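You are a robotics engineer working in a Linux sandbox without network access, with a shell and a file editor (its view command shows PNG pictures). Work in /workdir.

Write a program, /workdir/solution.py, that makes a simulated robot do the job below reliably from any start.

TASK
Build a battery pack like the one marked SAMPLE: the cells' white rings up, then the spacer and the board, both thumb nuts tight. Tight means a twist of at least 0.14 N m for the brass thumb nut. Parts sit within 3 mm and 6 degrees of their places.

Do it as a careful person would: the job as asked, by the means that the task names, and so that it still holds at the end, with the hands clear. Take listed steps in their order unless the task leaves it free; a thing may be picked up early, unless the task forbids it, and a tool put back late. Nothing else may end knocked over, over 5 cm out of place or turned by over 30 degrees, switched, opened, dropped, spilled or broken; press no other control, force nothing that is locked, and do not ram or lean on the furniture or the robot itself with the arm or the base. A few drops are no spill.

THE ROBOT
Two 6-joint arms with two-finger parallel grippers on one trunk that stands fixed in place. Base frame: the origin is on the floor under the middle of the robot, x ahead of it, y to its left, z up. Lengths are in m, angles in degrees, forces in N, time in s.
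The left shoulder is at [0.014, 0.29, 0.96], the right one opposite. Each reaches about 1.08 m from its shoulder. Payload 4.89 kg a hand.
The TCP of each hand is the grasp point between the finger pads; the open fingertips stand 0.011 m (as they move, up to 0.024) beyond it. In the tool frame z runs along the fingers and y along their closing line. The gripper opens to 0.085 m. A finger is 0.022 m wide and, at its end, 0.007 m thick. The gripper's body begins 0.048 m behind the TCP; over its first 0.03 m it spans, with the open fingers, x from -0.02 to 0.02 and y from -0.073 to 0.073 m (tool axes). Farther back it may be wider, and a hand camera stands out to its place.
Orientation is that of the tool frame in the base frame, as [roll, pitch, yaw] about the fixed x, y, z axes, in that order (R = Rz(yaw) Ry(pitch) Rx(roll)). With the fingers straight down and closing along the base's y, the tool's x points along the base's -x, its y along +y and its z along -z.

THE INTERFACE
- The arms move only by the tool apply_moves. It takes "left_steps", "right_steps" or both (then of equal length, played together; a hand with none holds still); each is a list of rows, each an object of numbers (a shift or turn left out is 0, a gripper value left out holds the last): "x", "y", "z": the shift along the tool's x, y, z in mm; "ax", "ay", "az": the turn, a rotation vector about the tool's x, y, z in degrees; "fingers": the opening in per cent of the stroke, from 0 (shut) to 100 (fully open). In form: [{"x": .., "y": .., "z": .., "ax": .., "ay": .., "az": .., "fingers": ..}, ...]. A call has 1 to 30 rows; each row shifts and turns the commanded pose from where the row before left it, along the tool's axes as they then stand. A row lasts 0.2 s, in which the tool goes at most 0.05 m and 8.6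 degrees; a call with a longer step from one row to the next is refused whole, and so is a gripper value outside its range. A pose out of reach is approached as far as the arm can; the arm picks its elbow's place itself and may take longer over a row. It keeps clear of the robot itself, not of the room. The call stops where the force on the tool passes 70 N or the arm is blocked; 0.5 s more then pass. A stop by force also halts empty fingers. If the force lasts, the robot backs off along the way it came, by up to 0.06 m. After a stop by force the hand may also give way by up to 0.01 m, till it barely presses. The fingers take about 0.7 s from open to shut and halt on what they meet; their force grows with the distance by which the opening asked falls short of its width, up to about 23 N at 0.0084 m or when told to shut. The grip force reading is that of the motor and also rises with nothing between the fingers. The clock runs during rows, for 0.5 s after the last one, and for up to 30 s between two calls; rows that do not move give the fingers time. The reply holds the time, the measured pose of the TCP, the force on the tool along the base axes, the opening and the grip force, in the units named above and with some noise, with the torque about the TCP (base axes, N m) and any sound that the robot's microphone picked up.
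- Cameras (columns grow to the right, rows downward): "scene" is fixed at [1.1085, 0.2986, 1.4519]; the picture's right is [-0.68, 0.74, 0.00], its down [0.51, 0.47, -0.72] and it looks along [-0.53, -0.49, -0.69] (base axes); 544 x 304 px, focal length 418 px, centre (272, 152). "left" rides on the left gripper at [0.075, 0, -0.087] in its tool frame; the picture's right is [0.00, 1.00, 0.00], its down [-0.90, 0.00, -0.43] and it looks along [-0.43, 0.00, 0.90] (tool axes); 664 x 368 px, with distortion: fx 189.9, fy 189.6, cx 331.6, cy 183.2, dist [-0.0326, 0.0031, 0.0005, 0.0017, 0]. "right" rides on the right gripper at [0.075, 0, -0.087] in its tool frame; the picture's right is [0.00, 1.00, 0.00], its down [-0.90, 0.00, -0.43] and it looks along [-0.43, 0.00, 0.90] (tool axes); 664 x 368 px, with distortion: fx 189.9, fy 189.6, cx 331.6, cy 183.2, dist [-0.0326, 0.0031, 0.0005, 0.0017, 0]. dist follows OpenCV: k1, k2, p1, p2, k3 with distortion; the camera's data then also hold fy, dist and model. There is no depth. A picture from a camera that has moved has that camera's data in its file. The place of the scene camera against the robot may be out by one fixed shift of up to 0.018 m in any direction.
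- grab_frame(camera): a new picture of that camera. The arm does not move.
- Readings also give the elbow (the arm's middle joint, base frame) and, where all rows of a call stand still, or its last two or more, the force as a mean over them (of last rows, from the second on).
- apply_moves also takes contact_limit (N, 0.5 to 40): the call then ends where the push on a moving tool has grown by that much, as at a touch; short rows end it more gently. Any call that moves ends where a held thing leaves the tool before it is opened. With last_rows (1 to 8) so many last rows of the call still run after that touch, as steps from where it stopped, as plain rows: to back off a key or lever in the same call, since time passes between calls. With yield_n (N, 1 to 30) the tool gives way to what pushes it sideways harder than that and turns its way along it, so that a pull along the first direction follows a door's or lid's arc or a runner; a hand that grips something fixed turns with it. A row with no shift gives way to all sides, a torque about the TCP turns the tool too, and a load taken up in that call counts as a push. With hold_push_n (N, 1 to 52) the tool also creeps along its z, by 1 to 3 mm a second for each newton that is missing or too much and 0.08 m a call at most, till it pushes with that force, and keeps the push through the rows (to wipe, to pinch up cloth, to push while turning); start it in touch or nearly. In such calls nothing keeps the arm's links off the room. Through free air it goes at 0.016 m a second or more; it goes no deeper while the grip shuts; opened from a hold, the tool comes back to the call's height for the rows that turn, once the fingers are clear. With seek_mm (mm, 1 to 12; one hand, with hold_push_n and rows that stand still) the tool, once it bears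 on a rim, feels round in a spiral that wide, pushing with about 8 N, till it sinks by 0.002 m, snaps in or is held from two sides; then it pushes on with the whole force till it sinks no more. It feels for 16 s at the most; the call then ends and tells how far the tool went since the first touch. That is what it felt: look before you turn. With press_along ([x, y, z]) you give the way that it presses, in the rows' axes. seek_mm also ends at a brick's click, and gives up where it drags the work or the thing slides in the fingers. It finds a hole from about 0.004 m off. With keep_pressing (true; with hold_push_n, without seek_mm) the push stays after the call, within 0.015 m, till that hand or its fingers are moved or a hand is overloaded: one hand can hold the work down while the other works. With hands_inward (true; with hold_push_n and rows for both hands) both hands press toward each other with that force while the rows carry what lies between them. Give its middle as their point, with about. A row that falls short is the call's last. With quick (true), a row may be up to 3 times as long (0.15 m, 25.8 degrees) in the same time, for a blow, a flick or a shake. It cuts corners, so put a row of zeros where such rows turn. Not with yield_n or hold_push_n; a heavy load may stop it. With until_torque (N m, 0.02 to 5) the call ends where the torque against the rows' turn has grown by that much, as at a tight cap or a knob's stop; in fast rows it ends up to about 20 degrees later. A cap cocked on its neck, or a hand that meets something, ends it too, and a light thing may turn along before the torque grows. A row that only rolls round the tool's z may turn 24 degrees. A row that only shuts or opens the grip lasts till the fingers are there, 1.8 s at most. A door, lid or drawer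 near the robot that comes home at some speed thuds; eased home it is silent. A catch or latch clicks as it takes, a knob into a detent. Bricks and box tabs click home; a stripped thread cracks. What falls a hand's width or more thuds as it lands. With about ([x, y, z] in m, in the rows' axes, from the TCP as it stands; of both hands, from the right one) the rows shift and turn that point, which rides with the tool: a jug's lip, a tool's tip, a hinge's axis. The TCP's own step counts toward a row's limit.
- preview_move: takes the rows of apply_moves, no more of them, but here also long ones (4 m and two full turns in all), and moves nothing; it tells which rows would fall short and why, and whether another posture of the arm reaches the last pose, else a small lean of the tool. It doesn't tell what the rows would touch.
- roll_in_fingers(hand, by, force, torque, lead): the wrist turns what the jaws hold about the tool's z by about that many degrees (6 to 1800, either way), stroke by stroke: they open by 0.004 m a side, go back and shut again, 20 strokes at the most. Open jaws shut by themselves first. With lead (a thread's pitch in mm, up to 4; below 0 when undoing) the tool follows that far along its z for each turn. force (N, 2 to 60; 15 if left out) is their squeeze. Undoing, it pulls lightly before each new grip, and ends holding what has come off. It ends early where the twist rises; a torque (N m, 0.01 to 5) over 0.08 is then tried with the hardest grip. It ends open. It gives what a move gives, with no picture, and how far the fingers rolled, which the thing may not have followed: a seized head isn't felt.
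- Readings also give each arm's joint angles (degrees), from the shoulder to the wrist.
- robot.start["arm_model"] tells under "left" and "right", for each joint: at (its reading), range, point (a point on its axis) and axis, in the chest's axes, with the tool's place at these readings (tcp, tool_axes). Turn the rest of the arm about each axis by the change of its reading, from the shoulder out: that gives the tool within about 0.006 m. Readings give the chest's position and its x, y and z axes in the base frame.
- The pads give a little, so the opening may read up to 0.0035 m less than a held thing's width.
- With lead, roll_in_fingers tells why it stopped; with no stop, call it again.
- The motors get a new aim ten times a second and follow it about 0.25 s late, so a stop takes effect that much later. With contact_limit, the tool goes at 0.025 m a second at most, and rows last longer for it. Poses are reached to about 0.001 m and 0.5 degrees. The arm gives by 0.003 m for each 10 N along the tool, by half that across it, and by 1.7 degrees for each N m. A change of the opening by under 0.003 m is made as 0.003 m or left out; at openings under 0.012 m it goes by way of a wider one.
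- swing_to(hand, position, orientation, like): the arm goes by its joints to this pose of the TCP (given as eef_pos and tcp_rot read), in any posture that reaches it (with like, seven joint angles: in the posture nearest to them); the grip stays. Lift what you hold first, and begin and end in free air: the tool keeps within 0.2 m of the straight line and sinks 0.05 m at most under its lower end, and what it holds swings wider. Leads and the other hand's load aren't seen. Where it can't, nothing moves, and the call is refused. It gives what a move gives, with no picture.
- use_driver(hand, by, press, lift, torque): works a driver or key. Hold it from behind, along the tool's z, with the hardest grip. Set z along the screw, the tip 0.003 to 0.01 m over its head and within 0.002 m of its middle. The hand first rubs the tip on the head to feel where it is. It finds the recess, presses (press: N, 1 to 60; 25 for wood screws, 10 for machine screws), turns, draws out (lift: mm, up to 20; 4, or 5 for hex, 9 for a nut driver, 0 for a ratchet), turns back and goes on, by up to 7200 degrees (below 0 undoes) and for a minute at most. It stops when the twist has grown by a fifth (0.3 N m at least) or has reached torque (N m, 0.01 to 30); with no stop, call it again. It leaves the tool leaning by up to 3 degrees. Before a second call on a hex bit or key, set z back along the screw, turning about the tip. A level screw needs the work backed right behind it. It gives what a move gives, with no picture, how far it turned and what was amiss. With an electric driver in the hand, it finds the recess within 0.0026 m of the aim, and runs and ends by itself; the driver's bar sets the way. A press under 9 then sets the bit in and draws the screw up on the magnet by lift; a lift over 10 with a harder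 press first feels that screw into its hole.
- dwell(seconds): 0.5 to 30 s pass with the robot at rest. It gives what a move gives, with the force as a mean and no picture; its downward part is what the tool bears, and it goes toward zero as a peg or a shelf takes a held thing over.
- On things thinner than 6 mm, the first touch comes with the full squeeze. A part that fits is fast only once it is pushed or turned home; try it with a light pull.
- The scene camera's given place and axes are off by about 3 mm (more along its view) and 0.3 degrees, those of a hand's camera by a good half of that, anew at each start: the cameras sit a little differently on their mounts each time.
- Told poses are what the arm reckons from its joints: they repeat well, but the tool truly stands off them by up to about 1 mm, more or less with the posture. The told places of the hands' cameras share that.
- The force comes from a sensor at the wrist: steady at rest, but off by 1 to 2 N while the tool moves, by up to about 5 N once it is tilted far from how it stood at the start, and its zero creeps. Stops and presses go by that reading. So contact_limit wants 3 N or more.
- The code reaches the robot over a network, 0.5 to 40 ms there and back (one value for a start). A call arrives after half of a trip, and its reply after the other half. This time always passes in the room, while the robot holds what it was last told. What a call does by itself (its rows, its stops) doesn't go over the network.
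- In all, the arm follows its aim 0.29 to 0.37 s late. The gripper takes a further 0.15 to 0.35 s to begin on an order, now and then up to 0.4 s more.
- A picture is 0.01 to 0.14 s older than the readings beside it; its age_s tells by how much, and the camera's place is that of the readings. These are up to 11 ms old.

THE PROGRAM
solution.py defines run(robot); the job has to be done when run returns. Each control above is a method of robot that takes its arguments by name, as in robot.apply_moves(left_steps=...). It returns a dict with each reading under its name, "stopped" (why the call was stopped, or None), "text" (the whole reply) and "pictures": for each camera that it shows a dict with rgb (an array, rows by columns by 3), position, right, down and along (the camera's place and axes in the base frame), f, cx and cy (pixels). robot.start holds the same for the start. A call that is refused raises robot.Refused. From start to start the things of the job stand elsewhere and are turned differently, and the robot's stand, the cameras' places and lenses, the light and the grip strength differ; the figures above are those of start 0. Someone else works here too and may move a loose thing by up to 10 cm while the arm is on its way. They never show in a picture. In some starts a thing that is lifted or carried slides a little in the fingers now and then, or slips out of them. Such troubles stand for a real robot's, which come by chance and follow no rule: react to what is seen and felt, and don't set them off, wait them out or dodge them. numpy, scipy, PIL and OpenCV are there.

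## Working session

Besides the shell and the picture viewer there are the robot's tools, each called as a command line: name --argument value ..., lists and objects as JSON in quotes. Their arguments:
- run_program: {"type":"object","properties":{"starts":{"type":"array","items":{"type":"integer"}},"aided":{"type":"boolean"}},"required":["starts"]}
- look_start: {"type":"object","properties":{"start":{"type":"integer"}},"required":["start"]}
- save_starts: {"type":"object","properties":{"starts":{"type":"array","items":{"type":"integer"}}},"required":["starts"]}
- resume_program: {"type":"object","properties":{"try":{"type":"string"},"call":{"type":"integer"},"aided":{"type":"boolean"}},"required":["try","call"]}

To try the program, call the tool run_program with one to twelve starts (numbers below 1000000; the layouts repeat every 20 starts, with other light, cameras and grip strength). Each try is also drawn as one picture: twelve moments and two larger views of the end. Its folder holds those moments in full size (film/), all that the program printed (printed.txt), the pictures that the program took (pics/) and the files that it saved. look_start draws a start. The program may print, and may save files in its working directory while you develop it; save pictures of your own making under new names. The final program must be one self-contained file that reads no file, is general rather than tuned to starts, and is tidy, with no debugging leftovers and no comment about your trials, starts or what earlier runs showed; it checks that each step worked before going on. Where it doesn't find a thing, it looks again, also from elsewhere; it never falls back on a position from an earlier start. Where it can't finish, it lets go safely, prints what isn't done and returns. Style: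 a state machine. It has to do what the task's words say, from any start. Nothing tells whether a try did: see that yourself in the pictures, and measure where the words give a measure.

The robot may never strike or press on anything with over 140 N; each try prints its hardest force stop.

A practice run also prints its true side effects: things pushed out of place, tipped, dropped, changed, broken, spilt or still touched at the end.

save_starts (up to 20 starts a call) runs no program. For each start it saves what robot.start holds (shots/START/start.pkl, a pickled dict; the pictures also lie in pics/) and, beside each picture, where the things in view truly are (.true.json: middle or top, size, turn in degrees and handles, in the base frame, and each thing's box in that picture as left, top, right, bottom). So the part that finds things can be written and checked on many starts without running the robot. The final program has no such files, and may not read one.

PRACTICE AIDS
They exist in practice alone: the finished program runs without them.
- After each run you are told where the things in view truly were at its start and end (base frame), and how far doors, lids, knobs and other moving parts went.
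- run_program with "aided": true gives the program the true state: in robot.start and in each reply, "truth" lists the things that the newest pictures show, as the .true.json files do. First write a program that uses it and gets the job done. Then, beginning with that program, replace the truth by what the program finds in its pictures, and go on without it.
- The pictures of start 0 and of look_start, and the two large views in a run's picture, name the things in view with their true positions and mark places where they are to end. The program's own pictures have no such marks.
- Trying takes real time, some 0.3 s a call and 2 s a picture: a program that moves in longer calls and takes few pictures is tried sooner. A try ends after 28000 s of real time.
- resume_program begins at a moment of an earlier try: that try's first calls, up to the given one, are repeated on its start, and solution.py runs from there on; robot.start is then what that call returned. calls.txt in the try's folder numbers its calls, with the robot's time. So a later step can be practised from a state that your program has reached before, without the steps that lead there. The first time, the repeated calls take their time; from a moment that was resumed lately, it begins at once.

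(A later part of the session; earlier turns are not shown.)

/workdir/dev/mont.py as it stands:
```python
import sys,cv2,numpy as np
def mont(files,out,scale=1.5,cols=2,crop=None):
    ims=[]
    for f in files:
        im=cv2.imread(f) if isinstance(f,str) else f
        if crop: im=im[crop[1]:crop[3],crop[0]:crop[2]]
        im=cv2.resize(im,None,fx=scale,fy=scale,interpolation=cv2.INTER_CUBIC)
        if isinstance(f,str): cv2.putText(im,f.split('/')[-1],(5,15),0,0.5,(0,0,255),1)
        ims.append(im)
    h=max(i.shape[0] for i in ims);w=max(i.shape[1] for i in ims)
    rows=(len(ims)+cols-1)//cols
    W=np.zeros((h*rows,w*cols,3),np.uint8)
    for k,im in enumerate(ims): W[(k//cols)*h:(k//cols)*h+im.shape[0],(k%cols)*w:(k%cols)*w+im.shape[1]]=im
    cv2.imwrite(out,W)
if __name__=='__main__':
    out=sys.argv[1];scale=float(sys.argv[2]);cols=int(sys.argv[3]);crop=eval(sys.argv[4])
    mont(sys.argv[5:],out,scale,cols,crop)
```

```bash
cd /workdir && cat src/e_arm.py src/f_room.py
```

```text
# ---------------------------------------------------------------- arms

STROKE = 0.085
SAFE_ELBOW, SAFE_WRIST = 14, 15.5
ROW_TURN = 8.0


class Setback(Exception):
    """A step did not work out; the state machine decides how to go on."""


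class Chain:
    """The joints of one arm, to tell beforehand where it reaches."""

    def __init__(self, model, chest, tool):
        self.used = [i for i, axis in enumerate(model["axis"]) if np.linalg.norm(axis) > 0.5]
        self.zero = np.radians(model["at"])[self.used]
        self.limits = np.radians(model["range"])[self.used]
        self.limits[2, 0] = np.radians(SAFE_ELBOW)
        self.points = carry(chest, model["point"])[self.used]
        self.axes = unit(np.array(model["axis"])[self.used] @ chest[:3, :3].T)
        self.tool = tool

    def forward(self, joints):
        """The tool's pose and its rates by each joint."""
        turns = Rotation.from_rotvec(self.axes * (joints - self.zero)[:, None]).as_matrix()
        links = [np.eye(4)]
        for rotation, point in zip(turns, self.points):
            links.append(links[-1] @ pose(point - rotation @ point, rotation))
        tool = links[-1] @ self.tool
        axes = np.array([link[:3, :3] @ axis for link, axis in zip(links, self.axes)])
        points = np.array([carry(link, point) for link, point in zip(links, self.points)])
        return tool, np.vstack([np.cross(axes, tool[:3, 3] - points).T, axes.T])

    def spare(self, joints):
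        """How far (degrees) the joints are from their limits and the wrist from being too straight."""
        bend = abs(wrap(np.degrees(joints[4]), 180))
        return min(np.degrees(np.minimum(joints - self.limits[:, 0], self.limits[:, 1] - joints)).min(), bend - SAFE_WRIST)

    def follow(self, joints, path):
        """The joints at the end of the path, or None where the arm cannot follow it."""
        least = min(2.0, self.spare(joints) - 0.5)
        for goal in path:
            for _ in range(8):
                tool, rates = self.forward(joints)
                miss = np.r_[goal[:3, 3] - tool[:3, 3], untwist(goal @ inv(tool))[3:]]
                if np.abs(miss).max() < 1e-3:
                    break
                step = np.linalg.solve(rates.T @ rates + 1e-6 * np.eye(6), rates.T @ miss)
                joints = joints + step / max(1.0, np.abs(step).max() / 0.4)
            else:
                return None
            if self.spare(joints) < least:
                return None
        return joints


class Rig:
    """The robot with its newest readings."""

    def __init__(self, robot):
        self.robot, self.readings = robot, robot.start
        self.left, self.right = Hand(self, "left"), Hand(self, "right")
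        self.left.other, self.right.other = self.right, self.left
        self.hands = (self.left, self.right)

    def call(self, control, **arguments):
        self.readings = getattr(self.robot, control)(**arguments)
        return self.readings


class Hand:
    """One arm with its gripper and camera.

    load is what it holds, in the tool frame; failures counts the setbacks with that load."""

    def __init__(self, rig, side):
        self.rig, self.side, self.other = rig, side, None
        self.load = self.gripped = None
        self.failures = 0
        self.outward = 1 if side == "left" else -1
        start = rig.readings
        chest = pose(start["chest position"], np.array(start["chest axes"]).T)
        self.chain = Chain(start["arm_model"][side], chest, self.pose)
        self.camera = Camera(start["pictures"][side], self.pose)

    def reading(self, name):
        return np.array(self.rig.readings[f"{self.side}_{name}"], float)

    @property
    def pose(self):
        return pose(self.reading("eef_pos"), Rotation.from_euler("xyz", self.reading("tcp_rot"), degrees=True).as_matrix())

    @property
    def opening(self):
        return float(self.reading("grip_width"))

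    @property
    def joints(self):
        return np.radians(self.reading("joint angles"))[self.chain.used]

    def stance(self, tool):
        """Position, lean (rotation vector, degrees) and yaw of a tool pose; the yaw is wound as the wrist winds."""
        axis = np.cross(-EZ, tool[:3, 2])
        lean = unit(axis) * angle(-EZ, tool[:3, 2])
        yaw = yaw_of(inv(twist(np.r_[0, 0, 0, np.radians(lean)])) @ tool @ DOWN)
        reach = tool[:3, 3] - 0.24 * tool[:3, 2] - self.chain.points[0]
        bearing = np.degrees(np.arctan2(reach[1], reach[0])) + 9 * self.outward
        return np.r_[tool[:3, 3], lean, bearing + wrap(yaw - bearing)]

    def drawn_in(self, tool, distance):
        """The tool pose, shifted level towards the shoulder."""
        return pose(unit((self.chain.points[0] - tool[:3, 3]) * (1, 1, 0)) * distance) @ tool

    def line(self, start, goal, step=0.04, swing=ROW_TURN):
        """Poses from start to goal, the TCP going straight."""
        a, b = self.stance(start), self.stance(goal)
        distance, lean, yaw = map(np.linalg.norm, np.split(b - a, (3, 6)))
        count = int(np.ceil(max(1, distance / step, (lean + yaw) / swing)))
        return [twist(np.r_[s[:3], np.radians(s[3:6])]) @ turn(EZ, s[6]) @ DOWN for s in np.linspace(a, b, count + 1)[1:]]

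    def reaches(self, *goals):
        """Whether the arm can go through these poses, one after the other, from where it is."""
        joints, at = self.joints, self.pose
        for goal in goals:
            joints, at = self.chain.follow(joints, self.line(at, goal, 0.15, 30)), goal
            if joints is None:
                return False
        return True

    def play(self, rows, **options):
        """Run rows; tells whether a touch has ended them. Any other stop is a setback."""
        for first in range(0, len(rows), 30):
            stopped = self.rig.call("apply_moves", **{self.side + "_steps": rows[first:first + 30]}, **options)["stopped"]
            for hand in self.rig.hands:
                hand.check_load()
            if stopped and not options:
                raise Setback(f"the {self.side} arm was {stopped}")
            if stopped:
                return True
        return False

    def check_load(self):
        if self.load and not self.holds(self.load.shape):
            name, self.load = self.load.shape.name, None
            raise Setback(f"the {name} has left the {self.side} hand")

    def holds(self, part):
        return -4 < self.opening / MM - part.width < 2.5

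    def rows(self, path):
        steps = [untwist(inv(a) @ b) for a, b in zip([self.pose] + path, path)]
        return [dict(zip(("x", "y", "z", "ax", "ay", "az"), np.r_[s[:3] / MM, np.degrees(s[3:])].tolist())) for s in steps]

    def move(self, *goals, opening=None, step=0.04, **options):
        """Go straight through the goals, setting the opening on the way."""
        path = []
        for goal in goals:
            at = path[-1] if path else self.pose
            if goal is goals[-1] or max(apart(at, goal) / np.array([MM, 1])) > 1:
                path += self.line(at, goal, step)
        rows = self.rows(path)
        if opening is not None:
            rows[0]["fingers"] = 100 * min(opening / STROKE, 1.0)
        return self.play(rows, **options)

    def settle(self, goal):
        """Go to the goal and take out what the joints' friction leaves."""
        self.move(goal)
        for _ in range(5):
            miss = untwist(inv(self.pose) @ goal)
            if np.linalg.norm(miss[:2]) < 0.3 * MM and np.degrees(np.linalg.norm(miss[3:])) < 0.35:
                return
            self.move(self.pose @ twist(0.6 * miss))

    def feel(self, goal, step=0.004):
        """Go slowly to the goal or to a touch; gives the distance left."""
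        self.move(goal, step=step, contact_limit=5)
        return apart(self.pose, goal)[0]

    def press(self, force, seconds, **options):
        """Push straight down."""
        self.play([{}] * int(seconds / 0.2), hold_push_n=force, press_along=(-self.pose[2, :3]).tolist(), **options)

    def roll(self, degrees, **options):
        """Turn what is between the jaws; tells why that has ended early, if it has."""
        return self.rig.call("roll_in_fingers", hand=self.side, by=degrees, **options)["stopped"]

    def meets_twist(self, torque):
        """Whether the thing between the open jaws resists a short, slow turn with that torque."""
        opening, zero = self.opening, self.reading("wrist_torque")
        self.grip(0)
        borne = (zero - self.reading("wrist_torque")) @ self.pose[:3, 2]
        resists = self.play([{"az": 1.5}] * 22, until_torque=max(torque - borne, 0.05))
        self.grip(opening)
        return resists

    def grip(self, opening):
        self.play([{"fingers": 100 * min(opening / STROKE, 1.0)}])

    def take(self, thing):
        """Shut the jaws on the thing, which they centre."""
        self.grip(0)
        if not self.holds(thing.shape):
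            raise Setback(f"the {self.side} hand has missed the {thing.shape.name}")
        held = inv(self.pose) @ thing.pose
        held[1, 3] = 0
        if thing.shape.round:
            held = squared(pose(held[:3, 3], frame(EZ, held[:3, 2] * (1, 0, 1), EY)[:3, :3]))
        elif abs(held[1, 2]) < 0.13:
            held = frame(held[:3, 3], held[:3, 2] * (1, 0, 1), held[:3, 0] * (1, 0, 1))
        self.load, self.gripped, self.failures = Thing(thing.shape, held), held, 0

    def release(self, margin=14 * MM):
        self.load = None
        self.grip(self.opening + margin)

    def look(self):
        """A picture from rest; what the hand holds is measured anew in it."""
        self.play([{}, {}])
        picture = self.rig.robot.grab_frame(camera=self.side)["pictures"][self.side]
        view = View(self.camera, picture, self.pose, self.opening)
        if self.load:
            self.measure_load(view)
            view.blinds.append(self.load.moved(view.tool))
        return view

    def measure_load(self, view):
        part, guess = self.load.shape, view.tool @ self.load.pose
        found = fit(part, [view], guess, (2.5, 0.6, 1.5, 0.5, 5, 0.5), (5, 4, 3, 2, 1.5), prior=view.tool @ self.gripped)
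        if found.share < SURE or apart(found.pose, guess)[0] > 1.5 * MM:
            slips = [turn(EY, swing) for swing in (0, -12, 12)]
            slips += [shift(side * x * MM) for x in (12, 24, 36, 48, 60) for side in (1, -1) if not part.round]
            slid = max((fit(part, [view], guess @ slip, (6, 1, 6, 3, 12, 2), (14, 10, 7, 5, 3, 2, 1.5)) for slip in slips),
                       key=lambda each: each.share)
            if slid.share > max(found.share + 0.04, DOUBTFUL):
                found, self.gripped = slid, inv(view.tool) @ slid.pose
        if found.share > DOUBTFUL:
            self.load = Thing(part, inv(view.tool) @ found.pose)

    def facing(self, target, distance, yaw=0.0, lean=0.0):
        """The tool pose at which the camera faces target from that far; with lean 25 it looks straight down."""
        tool = turn(EZ, yaw) @ DOWN @ turn(EY, lean)
        eye = tool @ self.camera.mount
        return pose(np.asarray(target) - distance * eye[:3, 2] - eye[:3, 3], tool[:3, :3])


# ---------------------------------------------------------------- the work place

JAW_MARGIN = 12 * MM

# The space that a hand needs to turn a nut, and to grip a thing.
SWEEP = Shape([Prism(0, 0, 76, 45, 400), Prism(0, 0, 102, 100, 140)])
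ELBOW_ROOM = Shape([Prism(0, 0, 50, 0, 20)])
NUT_ROOM = Shape([Prism(0, 0, 15, -BENCH_THICK, 12)])


def alike(a, b):
    """Whether two tool poses put the fingers in nearly the same place."""
    return any((np.array(apart(a, b @ turn(EZ, yaw))) < (8 * MM, 14)).all() for yaw in (0, 180))


class Room:
    """What is known of the work place, and where it leaves room for the hands."""

    def __init__(self, bench):
        self.bench, self.sample, self.base = bench, None, None
        self.loose, self.filled, self.failed_grips = [], [], []

    def pack(self):
        """The base and what sits on it; a nut may be anywhere on its thread."""
        if self.base is None:
            return []
        return [self.base] + [Thing(NUT_TRAVEL if seat.shape is NUT else seat.shape, self.base.pose @ seat.pose)
                              for seat in self.filled]

    @contextlib.contextmanager
    def supposing(self, seat):
        """Reckon for a while with a part in that seat."""
        self.filled.append(seat)
        try:
            yield
        finally:
            self.filled.remove(seat)

    def around(self, *but):
        """All that stands around the pack."""
        things = [self.sample, Thing(BENCH_RESTS, self.bench), *self.loose]
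        return [thing for thing in things if thing and thing not in but]

    def things(self, *but):
        return [thing for thing in self.pack() + self.around() if thing not in but]

    def cover(self, *but):
        """The things that may hide others."""
        return [thing for thing in self.things(*but) if thing.shape is not BENCH_RESTS]

    def lying(self, part):
        return [thing for thing in self.loose if thing.shape is part]

    def put_base(self, where):
        """Note the base's pose, with its x axis to the left."""
        self.base = Thing(BASE, where if where[1, 0] > 0 else where @ turn(EZ, 180))

    def on_bench(self, points, margin=0.0):
        return (np.abs(carry(inv(self.bench), points)[:, :2]) < np.array(BENCH_HALF) * MM - margin).all(1)

    def heights(self, points, margin=0.0):
        """How far the points are over the work board or, outside it and on its margin, over the table."""
        return points[:, 2] - self.bench[2, 3] + ~self.on_bench(points, margin) * BENCH_THICK * MM

    def lift_of(self, part, where):
        """How far the part's lowest point is over the ground."""
        return self.heights(Thing(PACK if part is SAMPLE else part, where).skin, 2 * MM).min()

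    def could_lean(self, at):
        """Whether a nut that lies under this point could lean on something, the work board's edge included."""
        around = Thing(NUT_ROOM, shift(*at[:2], self.bench[2, 3]))
        return around.gap(self.things()) < 0 or len(set(self.on_bench(around.skin))) > 1

    def search(self, part, views, plane, half, cover):
        """Fits of all parts of that kind that lie in the views, the surest first.

        One view tells the distance poorly, so each fit is slid along the line of sight till it rests."""
        singles, found = [], []
        for view in views:
            for single in find_part(part, view, plane, half, cover):
                lift, sight = self.lift_of(part, single.pose), single.pose[:3, 3] - view.eye[:3, 3]
                if -16 * MM < lift < 24 * MM:
                    single.pose = pose(sight * (part.rest * MM - lift) / sight[2]) @ single.pose
                    singles.append(single)
        for single in sorted(singles, key=lambda each: -each.share):
            middle = Thing(part, single.pose).middle
            if all(part.hull.distance(carry(inv(other.pose), [middle])) > 6 * MM for other in found):
                found.append(single)
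        return found

    def clearance(self, tool, opening, things, load=None):
        """The least distance of a hand and its load from the things, and of its body from the ground."""
        body = Thing(hand_body(round(opening, 3)), tool)
        gaps = [body.gap(things), self.heights(body.skin[body.shape.skin[:, 2] < -10 * MM]).min()]
        return min(gaps + [load.moved(tool).gap(things)] if load else gaps)

    def tip_height(self, tool, opening):
        """How far the fingertips are over the ground."""
        return self.heights(Thing(hand_body(round(opening, 3)), tool).skin, -2 * MM).min()

    def raised(self, hand, tool, height):
        """The tool pose, lifted till the hand and its load are that high over the work board."""
        lowest = Thing(hand_body(round(hand.opening if hand.load else 0.0, 3)), tool).skin[:, 2].min()
        if hand.load:
            lowest = min(lowest, hand.load.moved(tool).skin[:, 2].min())
        return shift(z=max(0.0, self.bench[2, 3] + height - lowest)) @ tool

    def way(self, hand, goal):
        """Poses that lead to the goal over all things: low with a load, high without.

        The hand rises and sinks straight, or on a slant where the arm is too stretched for that."""
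        things, opening = self.things(), hand.opening if hand.load else STROKE
        heights = (0.02, 0.04, 0.065, 0.1, 0.13) if hand.load else (0.1, 0.13, 0.075, 0.05, 0.03)
        for back, height in itertools.product((0.0, 0.03, 0.06), heights):
            via = [self.raised(hand, hand.drawn_in(tool, back), height) for tool in (hand.pose, goal)]
            legs = [via] + ([(hand.pose, via[0]), (goal, via[1])] if back else [])
            if hand.reaches(*via, goal) and all(self.clearance(tool, opening, things, hand.load) > 7 * MM
                                                for leg in legs for tool in hand.line(*leg, 0.02)):
                return via + [goal]
        return None

    def grip_for(self, hand, thing, things):
        """The best tool pose at which that hand can grip the thing among the others, or None."""
        part, options = thing.shape, []
        near = [other for other in things if np.linalg.norm(other.skin - thing.at, axis=1).min() < 0.2]
        for cost, pinch in part.pinches(thing.pose):
            tool = pinch @ shift(z=-fingertip(part.width * MM))
            options.append((cost + abs(hand.stance(tool)[6] + 10 * hand.outward) / 25, tool))
        best, opening = (np.inf, None), part.width * MM + JAW_MARGIN
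        ground = np.clip(self.lift_of(part, thing.pose), -2 * MM, 2 * MM)
        for cost, tool in sorted(options, key=lambda option: option[0]):
            if cost < best[0]:
                sunk = max(0.0, ground - self.tip_height(tool, opening))
                tool = shift(z=sunk) @ tool
                gap = self.clearance(tool, opening, near)
                repeats = sum(alike(tool, failed) for failed in self.failed_grips)
                cost += 4 * max(0.0, 7 - gap / MM) + 6 * (sunk / MM) ** 2 + 30 * repeats
                if gap > -0.5 * MM and cost < best[0] and hand.reaches(shift(z=0.04) @ tool, tool):
                    best = (cost, tool)
        return best[1]

    def steadying_grip(self, hand, base, things, margin=0.0):
        """The tool pose at which the hand holds its end of the pack, clear of the other hand on the far nut."""
        end = base @ turn(EZ, 90 - 90 * hand.outward)
        things = things + [Thing(SWEEP, end @ shift(STUDS[0] * MM, 0, NUT_HOME * MM)),
                           Thing(NUT, end @ shift(STUDS[1] * MM, 0, (NUT_HOME + NUT.home) * MM))]
        best = (margin, None)
        for height, lean, yaw in itertools.product((POST_TOP + 2, CELL_TOP - 7), (50, 42, 35), (180, 0)):
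            pinch = end @ shift(STUDS[1] * MM, 0, height * MM) @ turn(EY, lean) @ turn(EZ, yaw) @ DOWN
            tool = pinch @ shift(z=-fingertip(SPACER.width * MM))
            gap = min(self.clearance(tool, SPACER.width * MM + 2 * JAW_MARGIN, things), 15 * MM)
            if gap > best[0] + MM and hand.reaches(shift(z=0.06) @ tool, tool):
                best = (gap, tool)
        return best[1]

    def hinders(self, thing, site, hands):
        """Whether the loose thing is in the way of a pack at that pose, or out of reach behind it."""
        pack = Thing(PACK, site)
        gap = pack.gap([thing], 0.075)
        return gap < 8 * MM or gap < 0.075 and all(self.grip_for(hand, thing, [pack]) is None for hand in hands)

    def suits(self, site, hands, loose):
        """Whether the pack can be built at this pose while these loose things lie where they do."""
        pack, fixed = Thing(PACK, site), self.around(*self.loose)
        return (self.on_bench(pack.skin, 3 * MM).all() and pack.gap(fixed + loose) >= 8 * MM
                and all(hand.reaches(*[site @ shift(x * MM, 0, 0.14) @ DOWN for x in STUDS]) for hand in hands)
                and not any(self.hinders(thing, site, hands) for thing in loose)
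                and all(self.steadying_grip(hand, site, fixed, 6 * MM) is not None for hand in hands))

    def site(self, hands, loose):
        """The pose on the work board at which to build, or None."""
        places = sorted(itertools.product(range(-50, 86, 15), range(-55, 36, 15), (0, -15, 15)),
                        key=lambda p: np.hypot(p[0] - 25, p[1] + 10) + 2 * abs(p[2]))
        sites = (self.bench @ flat((x * MM, y * MM, 0), 90 + yaw) for x, y, yaw in places)
        return next((site for site in sites if self.suits(site, hands, loose)), None)

    def spots(self, part, near, things):
        """Poses on the work board with room for the part, those with much room and nearby first."""
        grid = itertools.product(range(-90, 91, 20), range(-270, 271, 20), (0, 90))
        places = sorted((self.bench @ flat((x * MM, y * MM, 0), yaw) for x, y, yaw in grid),
                        key=lambda place: np.linalg.norm(place[:2, 3] - near[:2]))
        footprint = Shape([Prism(0, 0, np.array(part.half) + 4, 0, 90)])
        for margin, place in itertools.product((25 * MM, 12 * MM), places):
            spot = Thing(footprint, place)
            if self.on_bench(spot.skin, 8 * MM).all() and spot.gap(things) > margin:
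                yield place
```

```bash
cd /workdir && sed -n 1,300p src/g_job.py
```

```text
# ---------------------------------------------------------------- the job

# A nut is drawn up to TORQUE and has to hold a proof torque, which eases where the pads cannot give so much.
TORQUE, PROOF, LEAST_PROOF = 0.3, 0.23, 0.17
THREAD_PITCH = 0.8
CELL_OVERLAP = 20 * MM
LEVEL = 2.5
MOST_SETBACKS, MOST_STEPS = 20, 200

# Where a hand looks over the table from: x, y (outward), height (m) from the work board's middle, and lean.
STATIONS = ((-0.04, 0.16, 0.26, -10), (0.05, 0.22, 0.2, 4), (-0.05, 0.02, 0.19, 12), (0.1, 0.0, 0.19, -8),
            (-0.02, 0.4, 0.24, 0), (0.14, 0.3, 0.24, -15))
TABLE_HALF = (0.3, 0.52)


class Job:
    """The state machine. Each state does one step, checks it and returns the next state."""

    def __init__(self, robot):
        self.rig = Rig(robot)
        self.left, self.right = self.hands = self.rig.hands
        self.troubles = (Setback, robot.Refused)
        self.room = self.site = None
        self.calibrated, self.tight, self.mirages = {}, [], []
        self.tightenings = 0

    def carrier(self):
        return next((hand for hand in self.hands if hand.load), None)

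    def next_seat(self):
        return next((seat for seat in SEATS if seat not in self.room.filled), None)

    def hand_at(self, seat):
        """The hand on the seat's side of the pack."""
        return self.left if seat.at[0] > 0 else self.right

    def hand_near(self, thing):
        return self.left if thing.at[1] > 0.1 else self.right

    # ---- getting about

    def travel(self, hand, goal, opening=STROKE, alone=True):
        if alone:
            self.park(hand.other)
        way = self.room.way(hand, goal)
        if way is None:
            raise Setback(f"the {hand.side} hand has no free way")
        hand.move(*way, opening=None if hand.load else opening, step=0.03 if hand.load else 0.04)

    def park(self, hand):
        place = self.room.bench @ shift(-0.06, 0.4 * hand.outward, 0.2) @ DOWN
        if apart(hand.pose, place)[0] > 0.02:
            self.travel(hand, place, alone=False)

    def withdraw(self, hand):
        """Go straight up, over the height of the pack or as far as the arm reaches."""
        for height in (0.1, 0.07, 0.04):
            goal = self.room.raised(hand, hand.pose, height)
            if hand.reaches(goal):
                hand.move(goal, step=0.02)
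                return

    def look_from(self, hand, tool):
        """A view from that pose, or from as near to it as the arm gets."""
        for back in np.arange(0, 0.21, 0.03):
            if hand.reaches(hand.drawn_in(tool, back)):
                self.travel(hand, hand.drawn_in(tool, back))
                return hand.look()
        raise Setback(f"the {hand.side} camera cannot get near enough")

    # ---- seeing

    def take_stock(self, views):
        """Find the things in the views; tells whether all that the job needs is surely there.

        A find counts less for each close look that has shown nothing at its place."""
        room, table = self.room, self.room.bench @ shift(0.05)
        held = [hand.load.shape for hand in self.hands if hand.load]
        room.loose = []
        for found in room.search(SAMPLE, views, table, TABLE_HALF, [])[::-1]:
            if found.share > LIKELY and (room.sample is None or np.linalg.norm(found.pose[:3, 3] - room.sample.at) < 0.11):
                room.sample = Thing(PACK, found.pose)
        complete = room.sample is not None and (BASE in held or self.find_base(views, table))
        for part in (SPACER, BOARD, CELL, NUT):
            count = [seat.shape for seat in SEATS if seat not in room.filled].count(part) - held.count(part)
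            found = room.search(part, views, table, TABLE_HALF, room.cover()) if count > 0 else []
            for each in found:
                each.share *= 0.8 ** sum(mirage.shape is part and np.linalg.norm(mirage.at - each.pose[:3, 3]) < 0.04
                                         for mirage in self.mirages)
            room.loose += [Thing(part, each.pose) for each in sorted(found, key=lambda each: -each.share)[:count]]
            complete &= sum(each.share > (SURE if part is NUT else LIKELY) for each in found) >= count
        return complete

    def find_base(self, views, table):
        """Look for the base where it was, else by the uppermost long part of the pack; tells whether it is found."""
        room = self.room
        if room.base and self.track_base(views):
            return True
        self.site = None
        top = next((seat for seat in reversed(room.filled) if isinstance(seat.shape, Strip)), Thing(BASE, np.eye(4)))
        if top.shape is BASE:
            found = room.search(BASE, views, table, TABLE_HALF, [room.sample])
        else:
            plane = table @ top.pose @ shift(z=-top.shape.rest * MM)
            found = [each for view in views for each in find_part(top.shape, view, plane, TABLE_HALF, [room.sample])]
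        for each in found:
            where = each.pose @ inv(top.pose)
            room.put_base(where if top.shape is BASE else flat(where[:3, 3], yaw_of(where)))
            if each.share > SURE and not room.filled or self.track_base(views, loosely=True):
                return True
        room.base = None
        return False

    def track_base(self, views, loosely=False):
        """Fit the base anew where it was; tells whether it is there."""
        room = self.room
        found = Fit(room.base.pose, 0.0, 0)
        if loosely or tilt_of(found.pose) > LEVEL:
            slack = (10, 10, 4, 0.1, 0.1, 8) if len(room.filled) > len(CUPS) else BASE.slack
            found = fit(BASE, views, found.pose, slack, cover=room.cover(room.base))
        if tilt_of(found.pose) <= LEVEL:
            guess = flat(found.pose[:3, 3], yaw_of(found.pose))
            found = fit(BASE, views, guess, (6, 6, 2, 0.1, 0.1, 5), (8, 6, 4, 3, 2, 1.5), room.cover(room.base))
        if found.share < LIKELY or found.count < 12:
            return False
        room.put_base(found.pose)
        return True

    def confirm_base(self, views, loosely=False):
        if not self.track_base(views, loosely):
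            raise Setback("the base is not where it was")

    def examine(self, hand, thing, yaw):
        """The thing as close views show it; how a nut leans shows only in a slanting one."""
        room, part = self.room, thing.shape
        over = flat([*thing.at[:2], room.bench[2, 3] + 0.125], yaw) @ DOWN
        side = np.sign(over[:3, 1] @ (hand.chain.points[0] - thing.at))
        offsets = [(0, -0.15), (-0.055, 0.07), (0, 0)] if part is NUT else [(-0.055, 0.055), (0, 0)]
        views = [self.look_from(hand, over @ shift(x, y * side)) for x, y in offsets]
        if part is BASE:
            self.confirm_base(views, loosely=True)
            return room.base
        cover, plane = room.cover(thing), flat([*thing.at[:2], room.bench[2, 3]], 0)
        found = [part.study(each.pose, views, cover)
                 for each in room.search(part, views, plane, (0.03 + part.half[0] * 2 * MM,) * 2, cover)]
        found = [each for each in found if each.share > 0.6 and room.lift_of(part, each.pose) > -4.5 * MM]
        if not found:
            self.mirages.append(thing)
            raise Setback(f"the {part.name} is not where it was")
        best = max(found, key=lambda each: each.share - 3 * np.linalg.norm(each.pose[:3, 3] - thing.at))
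        room.loose[room.loose.index(thing)] = seen = Thing(part, best.pose)
        return seen

    def gauge(self, hand, *seats):
        """How high over these seats their parts are, seen from the pack's side; infinite where none is seen."""
        room, heights = self.room, []
        middle, yaw = carry(room.base.pose, EZ * 0.045), yaw_of(room.base.pose) - 90
        view = self.look_from(hand, hand.facing(middle, 0.21, yaw, -12))
        self.confirm_base([view])
        for seat in seats:
            others = [room.base] + [other.moved(room.base.pose) for other in room.filled if other is not seat]
            fits = [fit(seat.shape, [view], room.base.pose @ shift(z=high * MM) @ seat.pose, (0.5, 0.5, 3, 1, 1, 0.5),
                        (4, 3, 2, 1.5), others) for high in {0, seat.shape.home}]
            found = max(fits, key=lambda each: each.share)
            seen = found.share > DOUBTFUL and found.count > 15
            heights.append((inv(room.base.pose @ seat.pose) @ found.pose)[2, 3] if seen else np.inf)
        return heights

    def note_seat(self, hand, seat):
        """Look whether the seat has its part, and note that."""
        with self.room.supposing(seat):
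            sits = -3 * MM < self.gauge(hand, seat)[0] < (seat.shape.home + 3) * MM
        if sits:
            self.room.filled.append(seat)
        return sits

    # ---- handling

    def can_get(self, thing, *ignored):
        return any(self.room.grip_for(hand, thing, self.room.things(thing, *ignored)) is not None for hand in self.hands)

    def choose_grip(self, hands, thing):
        others = self.room.around() if thing.shape is BASE else self.room.things(thing)
        for hand in hands:
            tool = self.room.grip_for(hand, thing, others)
            if tool is not None:
                return hand, tool
        raise Setback(f"no hand can get at the {thing.shape.name}")

    def pick_up(self, hands, thing):
        """Look closely, grip and lift; gives the hand that holds the thing."""
        room, part = self.room, thing.shape
        for _ in range(3):
            hand, tool = self.choose_grip(hands, thing)
            before, thing = thing, self.examine(hand, thing, hand.stance(tool)[6])
            if np.linalg.norm(thing.at - before.at) < 0.02 and self.choose_grip(hands, thing)[0] is hand:
                break
        hand, tool = self.choose_grip([hand], thing)
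        hover = next((high for high in (0.09, 0.065) if hand.reaches(shift(z=high) @ tool)), 0.04)
        self.travel(hand, shift(z=hover) @ tool, part.width * MM + JAW_MARGIN)
        room.failed_grips.append(tool)
        hand.feel(shift(z=0.025) @ tool)
        hand.settle(shift(z=max(0.025, hand.pose[2, 3] - tool[2, 3])) @ tool)
        if hand.feel(tool, step=0.002) > 4 * MM:
            raise Setback(f"the fingers met something on their way to the {part.name}")
        if hand.reading("ft_force")[2] > 2.5:
            hand.move(shift(z=0.7 * MM) @ hand.pose)
        hand.take(thing)
        if part is BASE:
            room.base = None
        else:
            room.loose.remove(thing)
        hand.move(shift(z=0.025) @ hand.pose, step=0.008)
        hand.look()
        room.failed_grips.pop()
        return hand

    def set_down(self, hand, places):
        """Lay the load on the first of the places at which that can be done."""
        room, part = self.room, hand.load.shape
        places, things = list(itertools.islice(places, 12)), room.things()
        yaws = range(0, 360, 90 if part is NUT else 180)
        as_held = DOWN @ pose(axes=hand.load.pose[:3, :3])
        for lie, place in itertools.product(part.lies() + [as_held], places):
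            laid = [Thing(part, place @ turn(EZ, yaw) @ lie) for yaw in yaws]
            laid = [thing.moved(shift(z=place[2, 3] - thing.skin[:, 2].min())) for thing in laid]
            for thing in sorted(laid, key=lambda each: apart(each.pose @ inv(hand.load.pose), hand.pose)[1]):
                tool = thing.pose @ inv(hand.load.pose)
                if (room.tip_height(tool, hand.opening) > -2.5 * MM
                        and room.clearance(tool, hand.opening + JAW_MARGIN, things) > 4 * MM
                        and hand.reaches(shift(z=0.02) @ tool, tool)):
                    self.travel(hand, shift(z=0.02) @ tool)
                    hand.look()
                    if hand.feel(shift(z=-6 * MM) @ thing.pose @ inv(hand.load.pose), step=0.002) > 13 * MM:
                        raise Setback(f"the {part.name} met something on its way down")
                    thing = hand.load.moved(hand.pose)
                    hand.release(JAW_MARGIN)
                    room.put_base(thing.pose) if part is BASE else room.loose.append(thing)
                    self.withdraw(hand)
                    return
        raise Setback(f"there is no room to put the {part.name} down")

    def lay_aside(self, hand, *keep_clear):
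        """Put the load on a free spot of the work board."""
        room = self.room
        self.set_down(hand, room.spots(hand.load.shape, hand.pose[:3, 3], room.things() + list(keep_clear)))

    def unload(self, hand):
        """Put any load on a free spot, or else lower it onto whatever is under it."""
        with contextlib.suppress(*self.troubles):
            if hand.load:
                self.lay_aside(hand)
        if hand.load:
            hand.feel(shift(z=-self.room.heights(hand.load.moved(hand.pose).skin).min()) @ hand.pose)

    def draw_tight(self, hand, tool):
        """Turn the nut between the jaws till it holds the proof torque; tells whether it does."""
        for attempt in range(5):
            if attempt:
                # Drawing one end of the board down eases the other nut, so that has to be proved again.
                self.tight.clear()
                self.tightenings += 1
                for _ in range(4):
                    stopped = hand.roll(1800, lead=THREAD_PITCH, torque=TORQUE)
                    hand.settle(tool)
                    if stopped:
                        break
            if hand.meets_twist(np.interp(self.tightenings, (3, 8), (PROOF, LEAST_PROOF))):
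                return True
        return False

    def let_go(self, hand):
        """Open the hand and take it off whatever it is at."""
        if hand.opening < (SPACER.width + 2) * MM:
            hand.release()
        back = hand.pose @ shift(z=-0.04)
        if angle(hand.pose[:3, 2], -EZ) > 25 and hand.reaches(back):
            hand.move(back, step=0.02)

    # ---- states

    def find_work_board(self):
        grab = self.rig.robot.grab_frame
        pictures = {name: grab(camera=name)["pictures"][name] for name in ("scene", "left", "right")}
        views = [View(Camera(pictures["scene"]), pictures["scene"])]
        views += [View(hand.camera, pictures[hand.side], hand.pose, hand.opening) for hand in self.hands]
        stations = [(0.55, 0.15), (0.7, 0.2), (0.45, 0.3)]
        while (bench := find_bench(views, (0.65, 0.0), np.arange(0.6, 0.9, 0.01))) is None:
            if not stations:
                raise Setback("the work board is nowhere in sight")
            x, y = stations.pop(0)
            for hand in self.hands:
                hand.move(shift(x, y * hand.outward, 1.08) @ DOWN)
                views.append(hand.look())
        self.room = Room(fit_bench(views, bench))
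        return self.survey

    def survey(self):
        """Look over the table, from more and more places, till all that is still needed is found."""
        room, views, seat = self.room, [], self.next_seat()
```

```bash
cd /workdir && sed -n 300,580p src/g_job.py
```

```text
        room, views, seat = self.room, [], self.next_seat()
        for x, y, z, lean in STATIONS:
            for hand in self.hands:
                views.append(self.look_from(hand, room.bench @ shift(x, y * hand.outward, z) @ DOWN @ turn(EY, lean)))
            if not self.calibrated:
                room.bench = fit_bench(views, room.bench)
            if self.take_stock(views):
                break
            if len(views) == 2 and seat and self.site is not None and not self.carrier():
                if self.note_seat(self.right, seat) and self.take_stock(views):
                    break
        if room.sample is None or not (room.base or BASE in [hand.load.shape for hand in self.hands if hand.load]):
            raise Setback("the base or the sample is not to be seen")
        return self.calibrate if len(self.calibrated) < len(self.hands) else self.decide

    def calibrate(self):
        """Fit each camera's place on its hand to views of a green board from several sides."""
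        room = self.room
        for hand in self.hands:
            if hand in self.calibrated:
                continue
            boards = room.lying(BOARD) if hand is self.right else []
            part, thing = (BOARD, boards[0]) if boards else (SAMPLE, room.sample)
            middle = carry(thing.pose, EZ * part.origin * MM)
            views = [self.look_from(hand, hand.facing(middle, far, yaw, lean))
                     for yaw, far, lean in ((0, 0.22, -12), (0, 0.21, 24), (80, 0.21, 0), (-80, 0.21, 0))]
            slack, cover = (8, 8, 8, 1, 1, 4), room.cover(thing)
            rough = fit(part, views[1:2], thing.pose, slack, (10, 8, 6, 4), cover)
            found = fit(part, views, rough.pose, slack, (10, 8, 6, 4, 3, 2, 1.5, 1.5), cover, mount_slack=(5, 0.3))
            if found.share < 0.8:
                hand.camera.mount = hand.camera.told_mount.copy()
                raise Setback(f"the views of the {hand.side} camera do not agree")
            self.calibrated[hand] = views
        room.bench = fit_bench(sum(self.calibrated.values(), []), room.bench)
        return self.survey

    def decide(self):
        hand, seat = self.carrier(), self.next_seat()
        if hand and hand.load.shape is BASE:
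            return self.set_base
        if hand:
            part, held = hand.load.shape, hand.load.pose
            wanted = seat is not None and part is seat.shape and self.site is not None
            if not wanted or hand.failures > 2 or not part.well_held(held):
                return self.put_back
            return self.pass_cell if part is CELL and CELL.crosswise(held) else self.seat_part
        if self.site is None:
            return self.choose_site
        if seat:
            return self.fetch_part
        return self.tighten_nut if len(self.tight) < len(STUDS) else self.inspect

    def choose_site(self):
        """Build where the base stands if both hands can work there; else move it, or clear a place for it."""
        room = self.room
        base = self.examine(self.hand_near(room.base), room.base, 0).pose
        fit_to_build = tilt_of(base) <= LEVEL and abs(wrap(yaw_of(base) - yaw_of(room.bench) - 90, 180)) < 25
        if len(room.filled) > len(CUPS) or fit_to_build and room.suits(base, self.hands, room.loose):
            self.site = base
        elif room.site(self.hands, room.loose) is not None:
            self.pick_up((self.right, self.left), room.base)
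        else:
            site = room.site(self.hands, [])
            blockers = [thing for thing in room.loose if site is not None and room.hinders(thing, site, self.hands)]
            if not blockers:
                raise Setback("there is no room to build the pack")
            self.lay_aside(self.pick_up((self.right, self.left), blockers[0]), Thing(PACK, site))
        return self.decide

    def set_base(self):
        room, hand = self.room, self.carrier()
        site = room.site(self.hands, room.loose)
        if site is None or hand.failures > 2:
            return self.put_back
        self.set_down(hand, [site])
        base = self.examine(hand, room.base, 0).pose
        if tilt_of(base) <= LEVEL and np.linalg.norm(base[:3, 3] - site[:3, 3]) < 8 * MM:
            self.site = base
        return self.decide

    def put_back(self):
        self.lay_aside(self.carrier())
        return self.decide

    def fetch_part(self):
        seat = self.next_seat()
        part = seat.shape
        first = self.hand_at(seat) if part is NUT else self.left if part is CELL else self.right
        side = -first.outward if part is NUT else 1
        if not any(map(self.can_get, self.room.lying(part))):
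            for thing in self.room.lying(part):
                self.examine(self.hand_near(thing), thing, 0)
        things = sorted(self.room.lying(part), key=lambda thing: thing.at[1] * side)
        if not things:
            raise Setback(f"no {part.name} is to be seen")
        for thing in things:
            if self.can_get(thing):
                hand = self.pick_up((first, first.other), thing)
                unsure = part is NUT and self.room.could_lean(carry(hand.pose, hand.load.at))
                return self.put_back if unsure else self.decide
        for thing, blocker in itertools.product(things, self.room.loose):
            if blocker is not thing and self.can_get(thing, blocker) and self.can_get(blocker):
                self.lay_aside(self.pick_up((first, first.other), blocker), Thing(ELBOW_ROOM, pose(thing.at)))
                return self.decide
        raise Setback(f"no hand can get at the {part.name}")

    def pass_cell(self):
        """The other hand takes the cell by its ring, along the fingers."""
        room, giver = self.room, self.carrier()
        taker = giver.other

        def grip_on(cell):
            tip = CELL.end * MM - CELL_OVERLAP + fingertip(CELL.width * MM)
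            return frame(carry(cell, EZ * tip), -cell[:3, 2], -EZ)

        for height, x in itertools.product((0.13, 0.16, 0.19), (-0.02, -0.05, 0.02)):
            cell = frame(carry(room.bench, (x, 0, height)), (0, taker.outward, 1), (0, giver.outward, 1))
            offered = cell @ inv(frame(giver.load.at, giver.load.pose[:3, 2], -EZ))
            poses = ((giver, offered), (taker, grip_on(cell)))
            if all(hand.reaches(tool) and room.clearance(tool, 0.06, room.things()) > 0.02 for hand, tool in poses):
                break
        else:
            raise Setback("there is no room to pass the cell over")
        self.travel(giver, offered)
        giver.look()
        cell = giver.load.moved(giver.pose)
        self.travel(taker, grip_on(cell.pose) @ shift(z=-0.045), 0.06, alone=False)
        found = fit(CELL, [taker.look()], cell.pose, (2.5, 2.5, 2, 1, 1, 0.1), (6, 4, 3, 2, 1.5),
                    [Thing(hand_front(giver.opening), giver.pose)])
        if found.share > DOUBTFUL:
            cell = Thing(CELL, found.pose)
        tool = grip_on(cell.pose)
        taker.move(tool @ shift(z=-0.03), opening=0.036)
        if taker.feel(tool) > 4 * MM:
            raise Setback("the fingers met something on their way to the cell")
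        taker.take(cell)
        giver.release(0.02)
        giver.move(giver.pose @ shift(z=-0.05), step=0.02)
        self.park(giver)
        return self.decide

    def seat_part(self):
        room, hand, seat = self.room, self.carrier(), self.next_seat()
        part = seat.shape
        flipped = (hand.pose @ hand.load.pose)[:3, 0] @ room.base.pose[:3, 0] < 0
        yaw = {CELL: 0, NUT: -90}.get(part, 180 * flipped)

        def goal(height):
            return room.base.pose @ shift(z=height * MM) @ seat.pose @ turn(EZ, yaw) @ inv(hand.load.pose)

        def height():
            return (inv(goal(0) @ hand.load.pose) @ hand.pose @ hand.load.pose)[2, 3] / MM

        high = STUD_TOP + 9 - seat.skin[:, 2].min() / MM
        views = []
        for aside in (0.06, 0.12, -0.06) if part.round else (0.1, 0.14):
            views.append(self.look_from(hand, pose(aside * room.base.pose[:3, 1]) @ goal(high + 25)))
            if self.track_base(views):
                break
        else:
            raise Setback("the base is not where it was")
        if part is NUT and NUT.roughness(views[-1].tool @ hand.load.pose, views[-1]) > 0.2:
            return self.put_back
        self.travel(hand, goal(high))
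        if high > part.mouth + 12:
            hand.feel(goal(part.mouth + 6))
        views.append(hand.look())
        self.confirm_base(views)
        hand.settle(goal(part.mouth + 3))
        hand.feel(goal(part.home), step=0.002)
        seek, home = False, min(part.home + 4.5, (part.home + part.mouth) / 2)
        for _ in range(5):
            before = height()
            hand.press(part.push, 3, **({"seek_mm": 3} if seek else {}))
            sinking = before - height() > 2.5
            if height() < home and not sinking:
                break
            seek = not (seek or sinking)
        else:
            hand.move(shift(z=(high - height()) * MM) @ hand.pose, step=0.004)
            raise Setback(f"the {part.name} does not go home")
        hand.release()
        self.withdraw(hand)
        if not self.note_seat(hand, seat):
            raise Setback(f"the {part.name} does not sit in its place")
        return self.decide

    def tighten_nut(self):
        """One hand holds the pack by its far end, the other runs the nut down."""
        room = self.room
        seat = next(seat for seat in SEATS if seat.shape is NUT and seat not in self.tight)
        driver = self.hand_at(seat)
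        holder = driver.other
        if self.gauge(holder, seat)[0] > NUT.mouth * MM:
            room.filled.remove(seat)
            raise Setback("the nut is not on its stud")
        steady = room.steadying_grip(holder, room.base.pose, room.around())
        if steady is None:
            raise Setback("the pack cannot be held for tightening")
        self.travel(holder, shift(z=0.06) @ steady, SPACER.width * MM + 2 * JAW_MARGIN)
        if holder.feel(steady) > 4 * MM:
            raise Setback("the fingers met something on their way to the pack")
        holder.grip(0)
        if not holder.holds(SPACER):
            raise Setback("the hand has missed the pack")

        def on_nut(height):
            tip = height + (NUT.wheel[0] + 2.5) * MM + fingertip(NUT.width * MM)
            return room.base.pose @ seat.pose @ flat((0, 0, tip), -90) @ DOWN

        self.travel(driver, on_nut(0.035), 0.06, alone=False)
        view = driver.look()
        view.blinds.append(Thing(hand_body(round(holder.opening, 3)), holder.pose))
        self.confirm_base([view])
        driver.settle(on_nut(0.02))
        driver.grip(NUT.width * MM + JAW_MARGIN)
        if driver.feel(on_nut(0), step=0.002) > 4 * MM:
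            raise Setback("the fingers met something on their way to the nut")
        tight = self.draw_tight(driver, on_nut(0))
        self.withdraw(driver)
        self.park(driver)
        holder.release(2 * JAW_MARGIN)
        self.withdraw(holder)
        if not tight:
            raise Setback("the nut does not get tight")
        if self.gauge(holder, seat)[0] > 2 * MM:
            raise Setback("the nut is not down on the board")
        self.tight.append(seat)
        return self.decide

    def inspect(self):
        if np.abs(self.gauge(self.right, *SEATS[len(CUPS) + 1:])).max() > 2.5 * MM:
            self.tight.clear()
            raise Setback("the last look shows the board or a nut out of its place")
        for hand in self.hands:
            self.park(hand)
        print("The pack is built and both nuts are tight.")
        return None

    def recover(self):
        """Get the hands clear, keeping what they carry, and look at everything again."""
        if self.room is None:
            return self.find_work_board
        for hand in sorted(self.hands, key=lambda each: each.load is not None):
            hand.failures += 1
            if not hand.load:
                self.let_go(hand)
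            self.withdraw(hand)
        return self.survey

    def give_up(self):
        """Put down what is held, get clear and tell what is left to do."""
        for hand in self.hands if self.room else ():
            for step in (self.unload, self.let_go, self.withdraw):
                with contextlib.suppress(*self.troubles):
                    step(hand)
        filled = self.room.filled if self.room else []
        missing = [seat.shape.name for seat in SEATS if seat not in filled]
        print(f"Not done. Still to be put in: {', '.join(missing) or 'nothing'}. "
              f"Nuts not tight: {len(STUDS) - len(self.tight)}.")


def run(robot):
    job = Job(robot)
    state, setbacks = job.find_work_board, 0
    for _ in range(MOST_STEPS):
        try:
            state = state()
        except job.troubles as trouble:
            print(f"Setback in {state.__name__}: {trouble}")
            state, setbacks = job.recover, setbacks + 1
        if state is None:
            return
        if setbacks > MOST_SETBACKS:
            break
    job.give_up()
```

```bash
cd /workdir && cat dev/o11.py; echo ------; cat dev/lib.py; echo ------; cat dev/t_log.py; ls runs | grep -E "start(10|30|50|210|230|250|5010)$"
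```

```text
exec(open('/workdir/dev/lib.py').read())
import sys
ims=[]
for a in sys.argv[3:]:
    run,name,ns=a.split(':'); V,F=runviews(run); part={p.name:p for p in (BASE,SPACER,BOARD,CELL,NUT,SAMPLE)}[name]
    for n in map(int,ns.split(',')):
        fs=[f for f in F if f[0]==name and n in f[1]]; f=max(fs,key=lambda f:(len(f[1]),f[2])); print(run,n,[(round(g[2],2),g[3]) for g in fs][-6:],pp(f[4]))
        ims.append(show(V[n],part,f[4],float(sys.argv[1]),size=(400,400)))
mont(ims,'v/a6.png',1,int(sys.argv[2]))
------
import glob,pickle,sys
exec(''.join(open(f).read() for f in sorted(glob.glob('/workdir/src/[a-d]_*.py'))))
def tool_of(d,h): return pose(d[h+'_eef_pos'],Rotation.from_euler('xyz',d[h+'_tcp_rot'],degrees=True).as_matrix())
def show(view,shape,where,scale=4,reach=1.5,cover=(),size=None):
    pts,uv,n,t,f=find_edges(view,shape,where,reach,cover)
    p=view.project(carry(where,pts))
    im=cv2.resize(np.clip(view.rgb/1.3,0,1)[...,::-1]**0.7*255,None,fx=scale,fy=scale,interpolation=cv2.INTER_CUBIC).clip(0,255).astype(np.uint8)
    for a,b,ok in zip(p,uv,f):
        good=ok and np.linalg.norm(a-b)<0.9
        cv2.circle(im,tuple(((a+.5)*scale).astype(int).tolist()),1,(0,255,0) if good else (0,0,255),-1)
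    if size:
        c=(p.min(0)+p.max(0))/2 if len(p) else view.project(where[:3,3])
        x0=int(np.clip(c[0]*scale-size[0]/2,0,im.shape[1]-size[0]));y0=int(np.clip(c[1]*scale-size[1]/2,0,im.shape[0]-size[1]))
        im=im[y0:y0+size[1],x0:x0+size[0]]
    return im
def pp(m): return f"{np.round(m[:3,3]*1000,2)} rpy {np.round(Rotation.from_matrix(m[:3,:3]).as_euler('xyz',degrees=True),2)}"
sys.path.insert(0,'/workdir/dev'); sys.path.insert(0,'/workdir')
from mont import mont
def load(s,run='008'):
    d=pickle.load(open(f'/workdir/shots/{s}/start.pkl','rb'))
    cams={h:Camera(d['pictures'][h],tool_of(d,h)) for h in('left','right')}
    V={}
    for v in pickle.load(open(f'/workdir/runs/{run}_start{s}/views.pkl','rb')):
        V.setdefault((v['tag'],v['side']),[]).append(View(cams[v['side']],v['pic'],v['opening']))
    import os; os.chdir('/workdir')
    from truthtab import truth
    T={}
    for t in truth(s): T.setdefault(t['name'],[]).append(t)
    return d,cams,V,T
def calib(cams,V,T):
    t=T['protection board'][0]; g=flat([*t['centre'][:2],.758],t['yaw'])
    f=fit(BOARD,V['calR','right'][:1],g,(5,5,3,.2,.2,4),reaches=(8,6,4))
    f=fit(BOARD,V['calR','right'],f.pose,(8,8,8,.2,.2,4),reaches=(10,8,6,4,3,2,1.5,1.5),mount_slack=(5,.3),prior=g)
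    t=T['sample battery pack'][0]; g=flat([*t['centre'][:2],.748],t['yaw'])
    f=fit(SAMPLE,V['calL','left'][:1],g,(5,5,3,.5,.5,4),reaches=(8,6,4))
    f=fit(SAMPLE,V['calL','left'],f.pose,(8,8,8,.5,.5,4),reaches=(10,8,6,4,3,2,1.5,1.5),mount_slack=(5,.3),prior=g)
def runviews(run):
    D=pickle.load(open(f'/workdir/runs/{run}/views.pkl','rb')); out=[]; C={}
    for v in D['views']:
        if v['pic']['rgb'].ndim<3: v['pic']['rgb']=cv2.imdecode(v['pic']['rgb'],1)
        c=C.setdefault(v['told'].tobytes(),Camera(v['pic'])); c.told_mount,c.mount,c.balance=v['told'],v['mount'],v['balance']
        out.append(View(c,v['pic'],v['tool'] if 'tool' in v else Camera(v['pic']).mount@inv(v['told']),v['opening']))
    return out,D['fits']
------

# ======== dev logging
import pickle as _pk, time as _tm, os as _os, resource as _rs, signal as _sg
MOST_SETBACKS=int(9)
class _Dog(BaseException): pass
def _bark(*a): raise _Dog('watchdog')
try:
    _rs.setrlimit(_rs.RLIMIT_CPU,(1100,1100)); _sg.signal(_sg.SIGVTALRM,_bark); _sg.setitimer(_sg.ITIMER_VIRTUAL,700)
except Exception as _e: print('no watchdog',_e)
def _pp(m): return f"{np.round(m[:3,3]*1000,1).tolist()} rpy {np.round(Rotation.from_matrix(m[:3,:3]).as_euler('xyz',degrees=True),1).tolist()}"
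def _dd(a,b): return np.round(untwist(inv(a)@b)*[1e3,1e3,1e3,57.3,57.3,57.3],1).tolist()
_LOG=open('log.txt','w'); _V=[]; _J=[None]; _N=[0]
def _p(*a):
    print(*a,file=_LOG,flush=True)
    if _LOG.tell()>2e6 or _tm.process_time()>900: raise _Dog('watchdog')
def _wrap(cls,name,after=None,before=None):
    f=getattr(cls,name)
    def g(*a,**k):
        b=before(*a,**k) if before else None
        r=f(*a,**k)
        if after: after(r,b,*a,**k)
        return r
    g.__name__=name; setattr(cls,name,g)
for _n in 'find_work_board survey calibrate choose_site set_base put_back fetch_part pass_cell seat_part tighten_nut inspect recover give_up'.split():
    _wrap(Job,_n,before=lambda j,n=_n:(_J.__setitem__(0,j),_p(f"== {n} t={j.rig.readings['time_s']} cpu={_tm.process_time():.0f} mem={_rs.getrusage(0).ru_maxrss>>10} call={_N[0]+max(len(_V)-3,0)}")))
_v0=View.__init__
def _vi(self,camera,picture,tool=np.eye(4),opening=None):
    _v0(self,camera,picture,tool,opening); self.n=len(_V); _V.append((dict(picture,rgb=cv2.imencode('.png',picture['rgb'])[1]),tool,opening,camera))
View.__init__=_vi
_wrap(Hand,'look',after=lambda r,b,h:_p(f"  look #{r.n} {h.side}",np.degrees(h.joints).round().astype(int).tolist(),*( (h.load.shape.name,'held',_pp(h.load.pose),'d',_dd(b,h.load.pose)) if h.load else ())),before=lambda h:h.load.pose if h.load else None)
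_wrap(Hand,'feel',after=lambda r,b,h,g,**k:_p(f"  feel {h.side} left {_dd(g,h.pose)} F {h.reading('ft_force').tolist()} {'STOP' if h.rig.readings['stopped'] else ''}"))
_wrap(Hand,'press',after=lambda r,b,h,*a,**k:_p(f"  press {a} {k} moved {_dd(b,h.pose)} F {h.reading('ft_force').tolist()} {h.rig.readings['stopped']}"),before=lambda h,*a,**k:h.pose)
_wrap(Hand,'take',after=lambda r,b,h,t:_p(f"  take {h.side} {t.shape.name} w={h.opening} held {_pp(h.load.pose)} tool {_pp(h.pose)}"))
_wrap(Job,'examine',after=lambda r,b,j,h,t,tool:_p(f"  examine {t.shape.name} {_pp(r.pose)} moved {np.round((r.at-t.at)*1e3,1).tolist()} best {sorted([(round(float(f[2]),2),round(tilt_of(f[4]))) for f in _F[-40:] if f[1]==_F[-1][1]])[::-1][:4]}"))
_wrap(Room,'search',after=lambda r,b,j,p,v,*a:_p(f"  search {p.name} views {[x.n for x in v]}",[(np.round(f.pose[:3,3]*1e3).astype(int).tolist(),round(float(f.share),2)) for f in r[:7]]))
_wrap(Job,'track_base',after=lambda r,b,j,v,*a,**k:_p(f"  base {r} {_pp(j.room.base.pose)} d {_dd(b,j.room.base.pose)} share {_F[-1][2]:.2f}/{_F[-1][3]}"),before=lambda j,v,*a,**k:j.room.base.pose)
_wrap(Job,'gauge',after=lambda r,b,j,h,*s:_p("  gauge",[x.shape.name for x in s],[round(float(x)*1e3,1) for x in r],'shares',[(round(float(f[2]),2),f[3]) for f in _F[-sum(1+(x.shape is NUT) for x in s):]]))
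_wrap(Room,'site',after=lambda r,b,room,*a:_p("  site",None if r is None else _pp(inv(room.bench)@r)))
def _call(r,b,rig,c,**k):
    _N[0]+=1
    if c=='roll_in_fingers': _p(f"  roll {r['stopped']} rolled {r.get('fingers rolled')} strokes {r.get('strokes')} pos {r[k['hand']+'_eef_pos']} F {r['left_ft_force']} {r['right_ft_force']}")
    for l in r['text'].split('\n'):
        if 'sound' in l.lower() or 'heard' in l.lower(): _p('  ~~',l[:150])
_wrap(Rig,'call',after=_call)
_F=[]; _fit=fit
def fit(shape,views,guess,*a,**k):
    r=_fit(shape,views,guess,*a,**k); _F.append((getattr(shape,'name','x'),[v.n for v in views],r.share,r.count,r.pose))
    if k.get('mount_slack'): _p('  cal',_pp(r.pose),round(r.share,2),_dd(views[0].camera.told_mount,views[0].camera.mount))
    if k.get('prior') is not None: _p(f'    inhand share {r.share:.2f}/{r.count}')
    return r
_run=run
_print=print
def print(*a,**k):
    _print(*a,**k)
    if 'file' not in k: _p('!!',*a)
def run(robot):
    try: _run(robot)
    except _Dog:
        import traceback; _print(traceback.format_exc()[-1500:])
    finally:
        _pk.dump(dict(views=[dict(pic=p,tool=t,opening=o,told=c.told_mount,mount=c.mount,balance=c.balance) for p,t,o,c in _V],fits=_F),open('views.pkl','wb'))
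008_start10
016_start10
018_start10
018_start30
019_start30
020_start30
020_start50
024_start210
027_start230
030_start250
```

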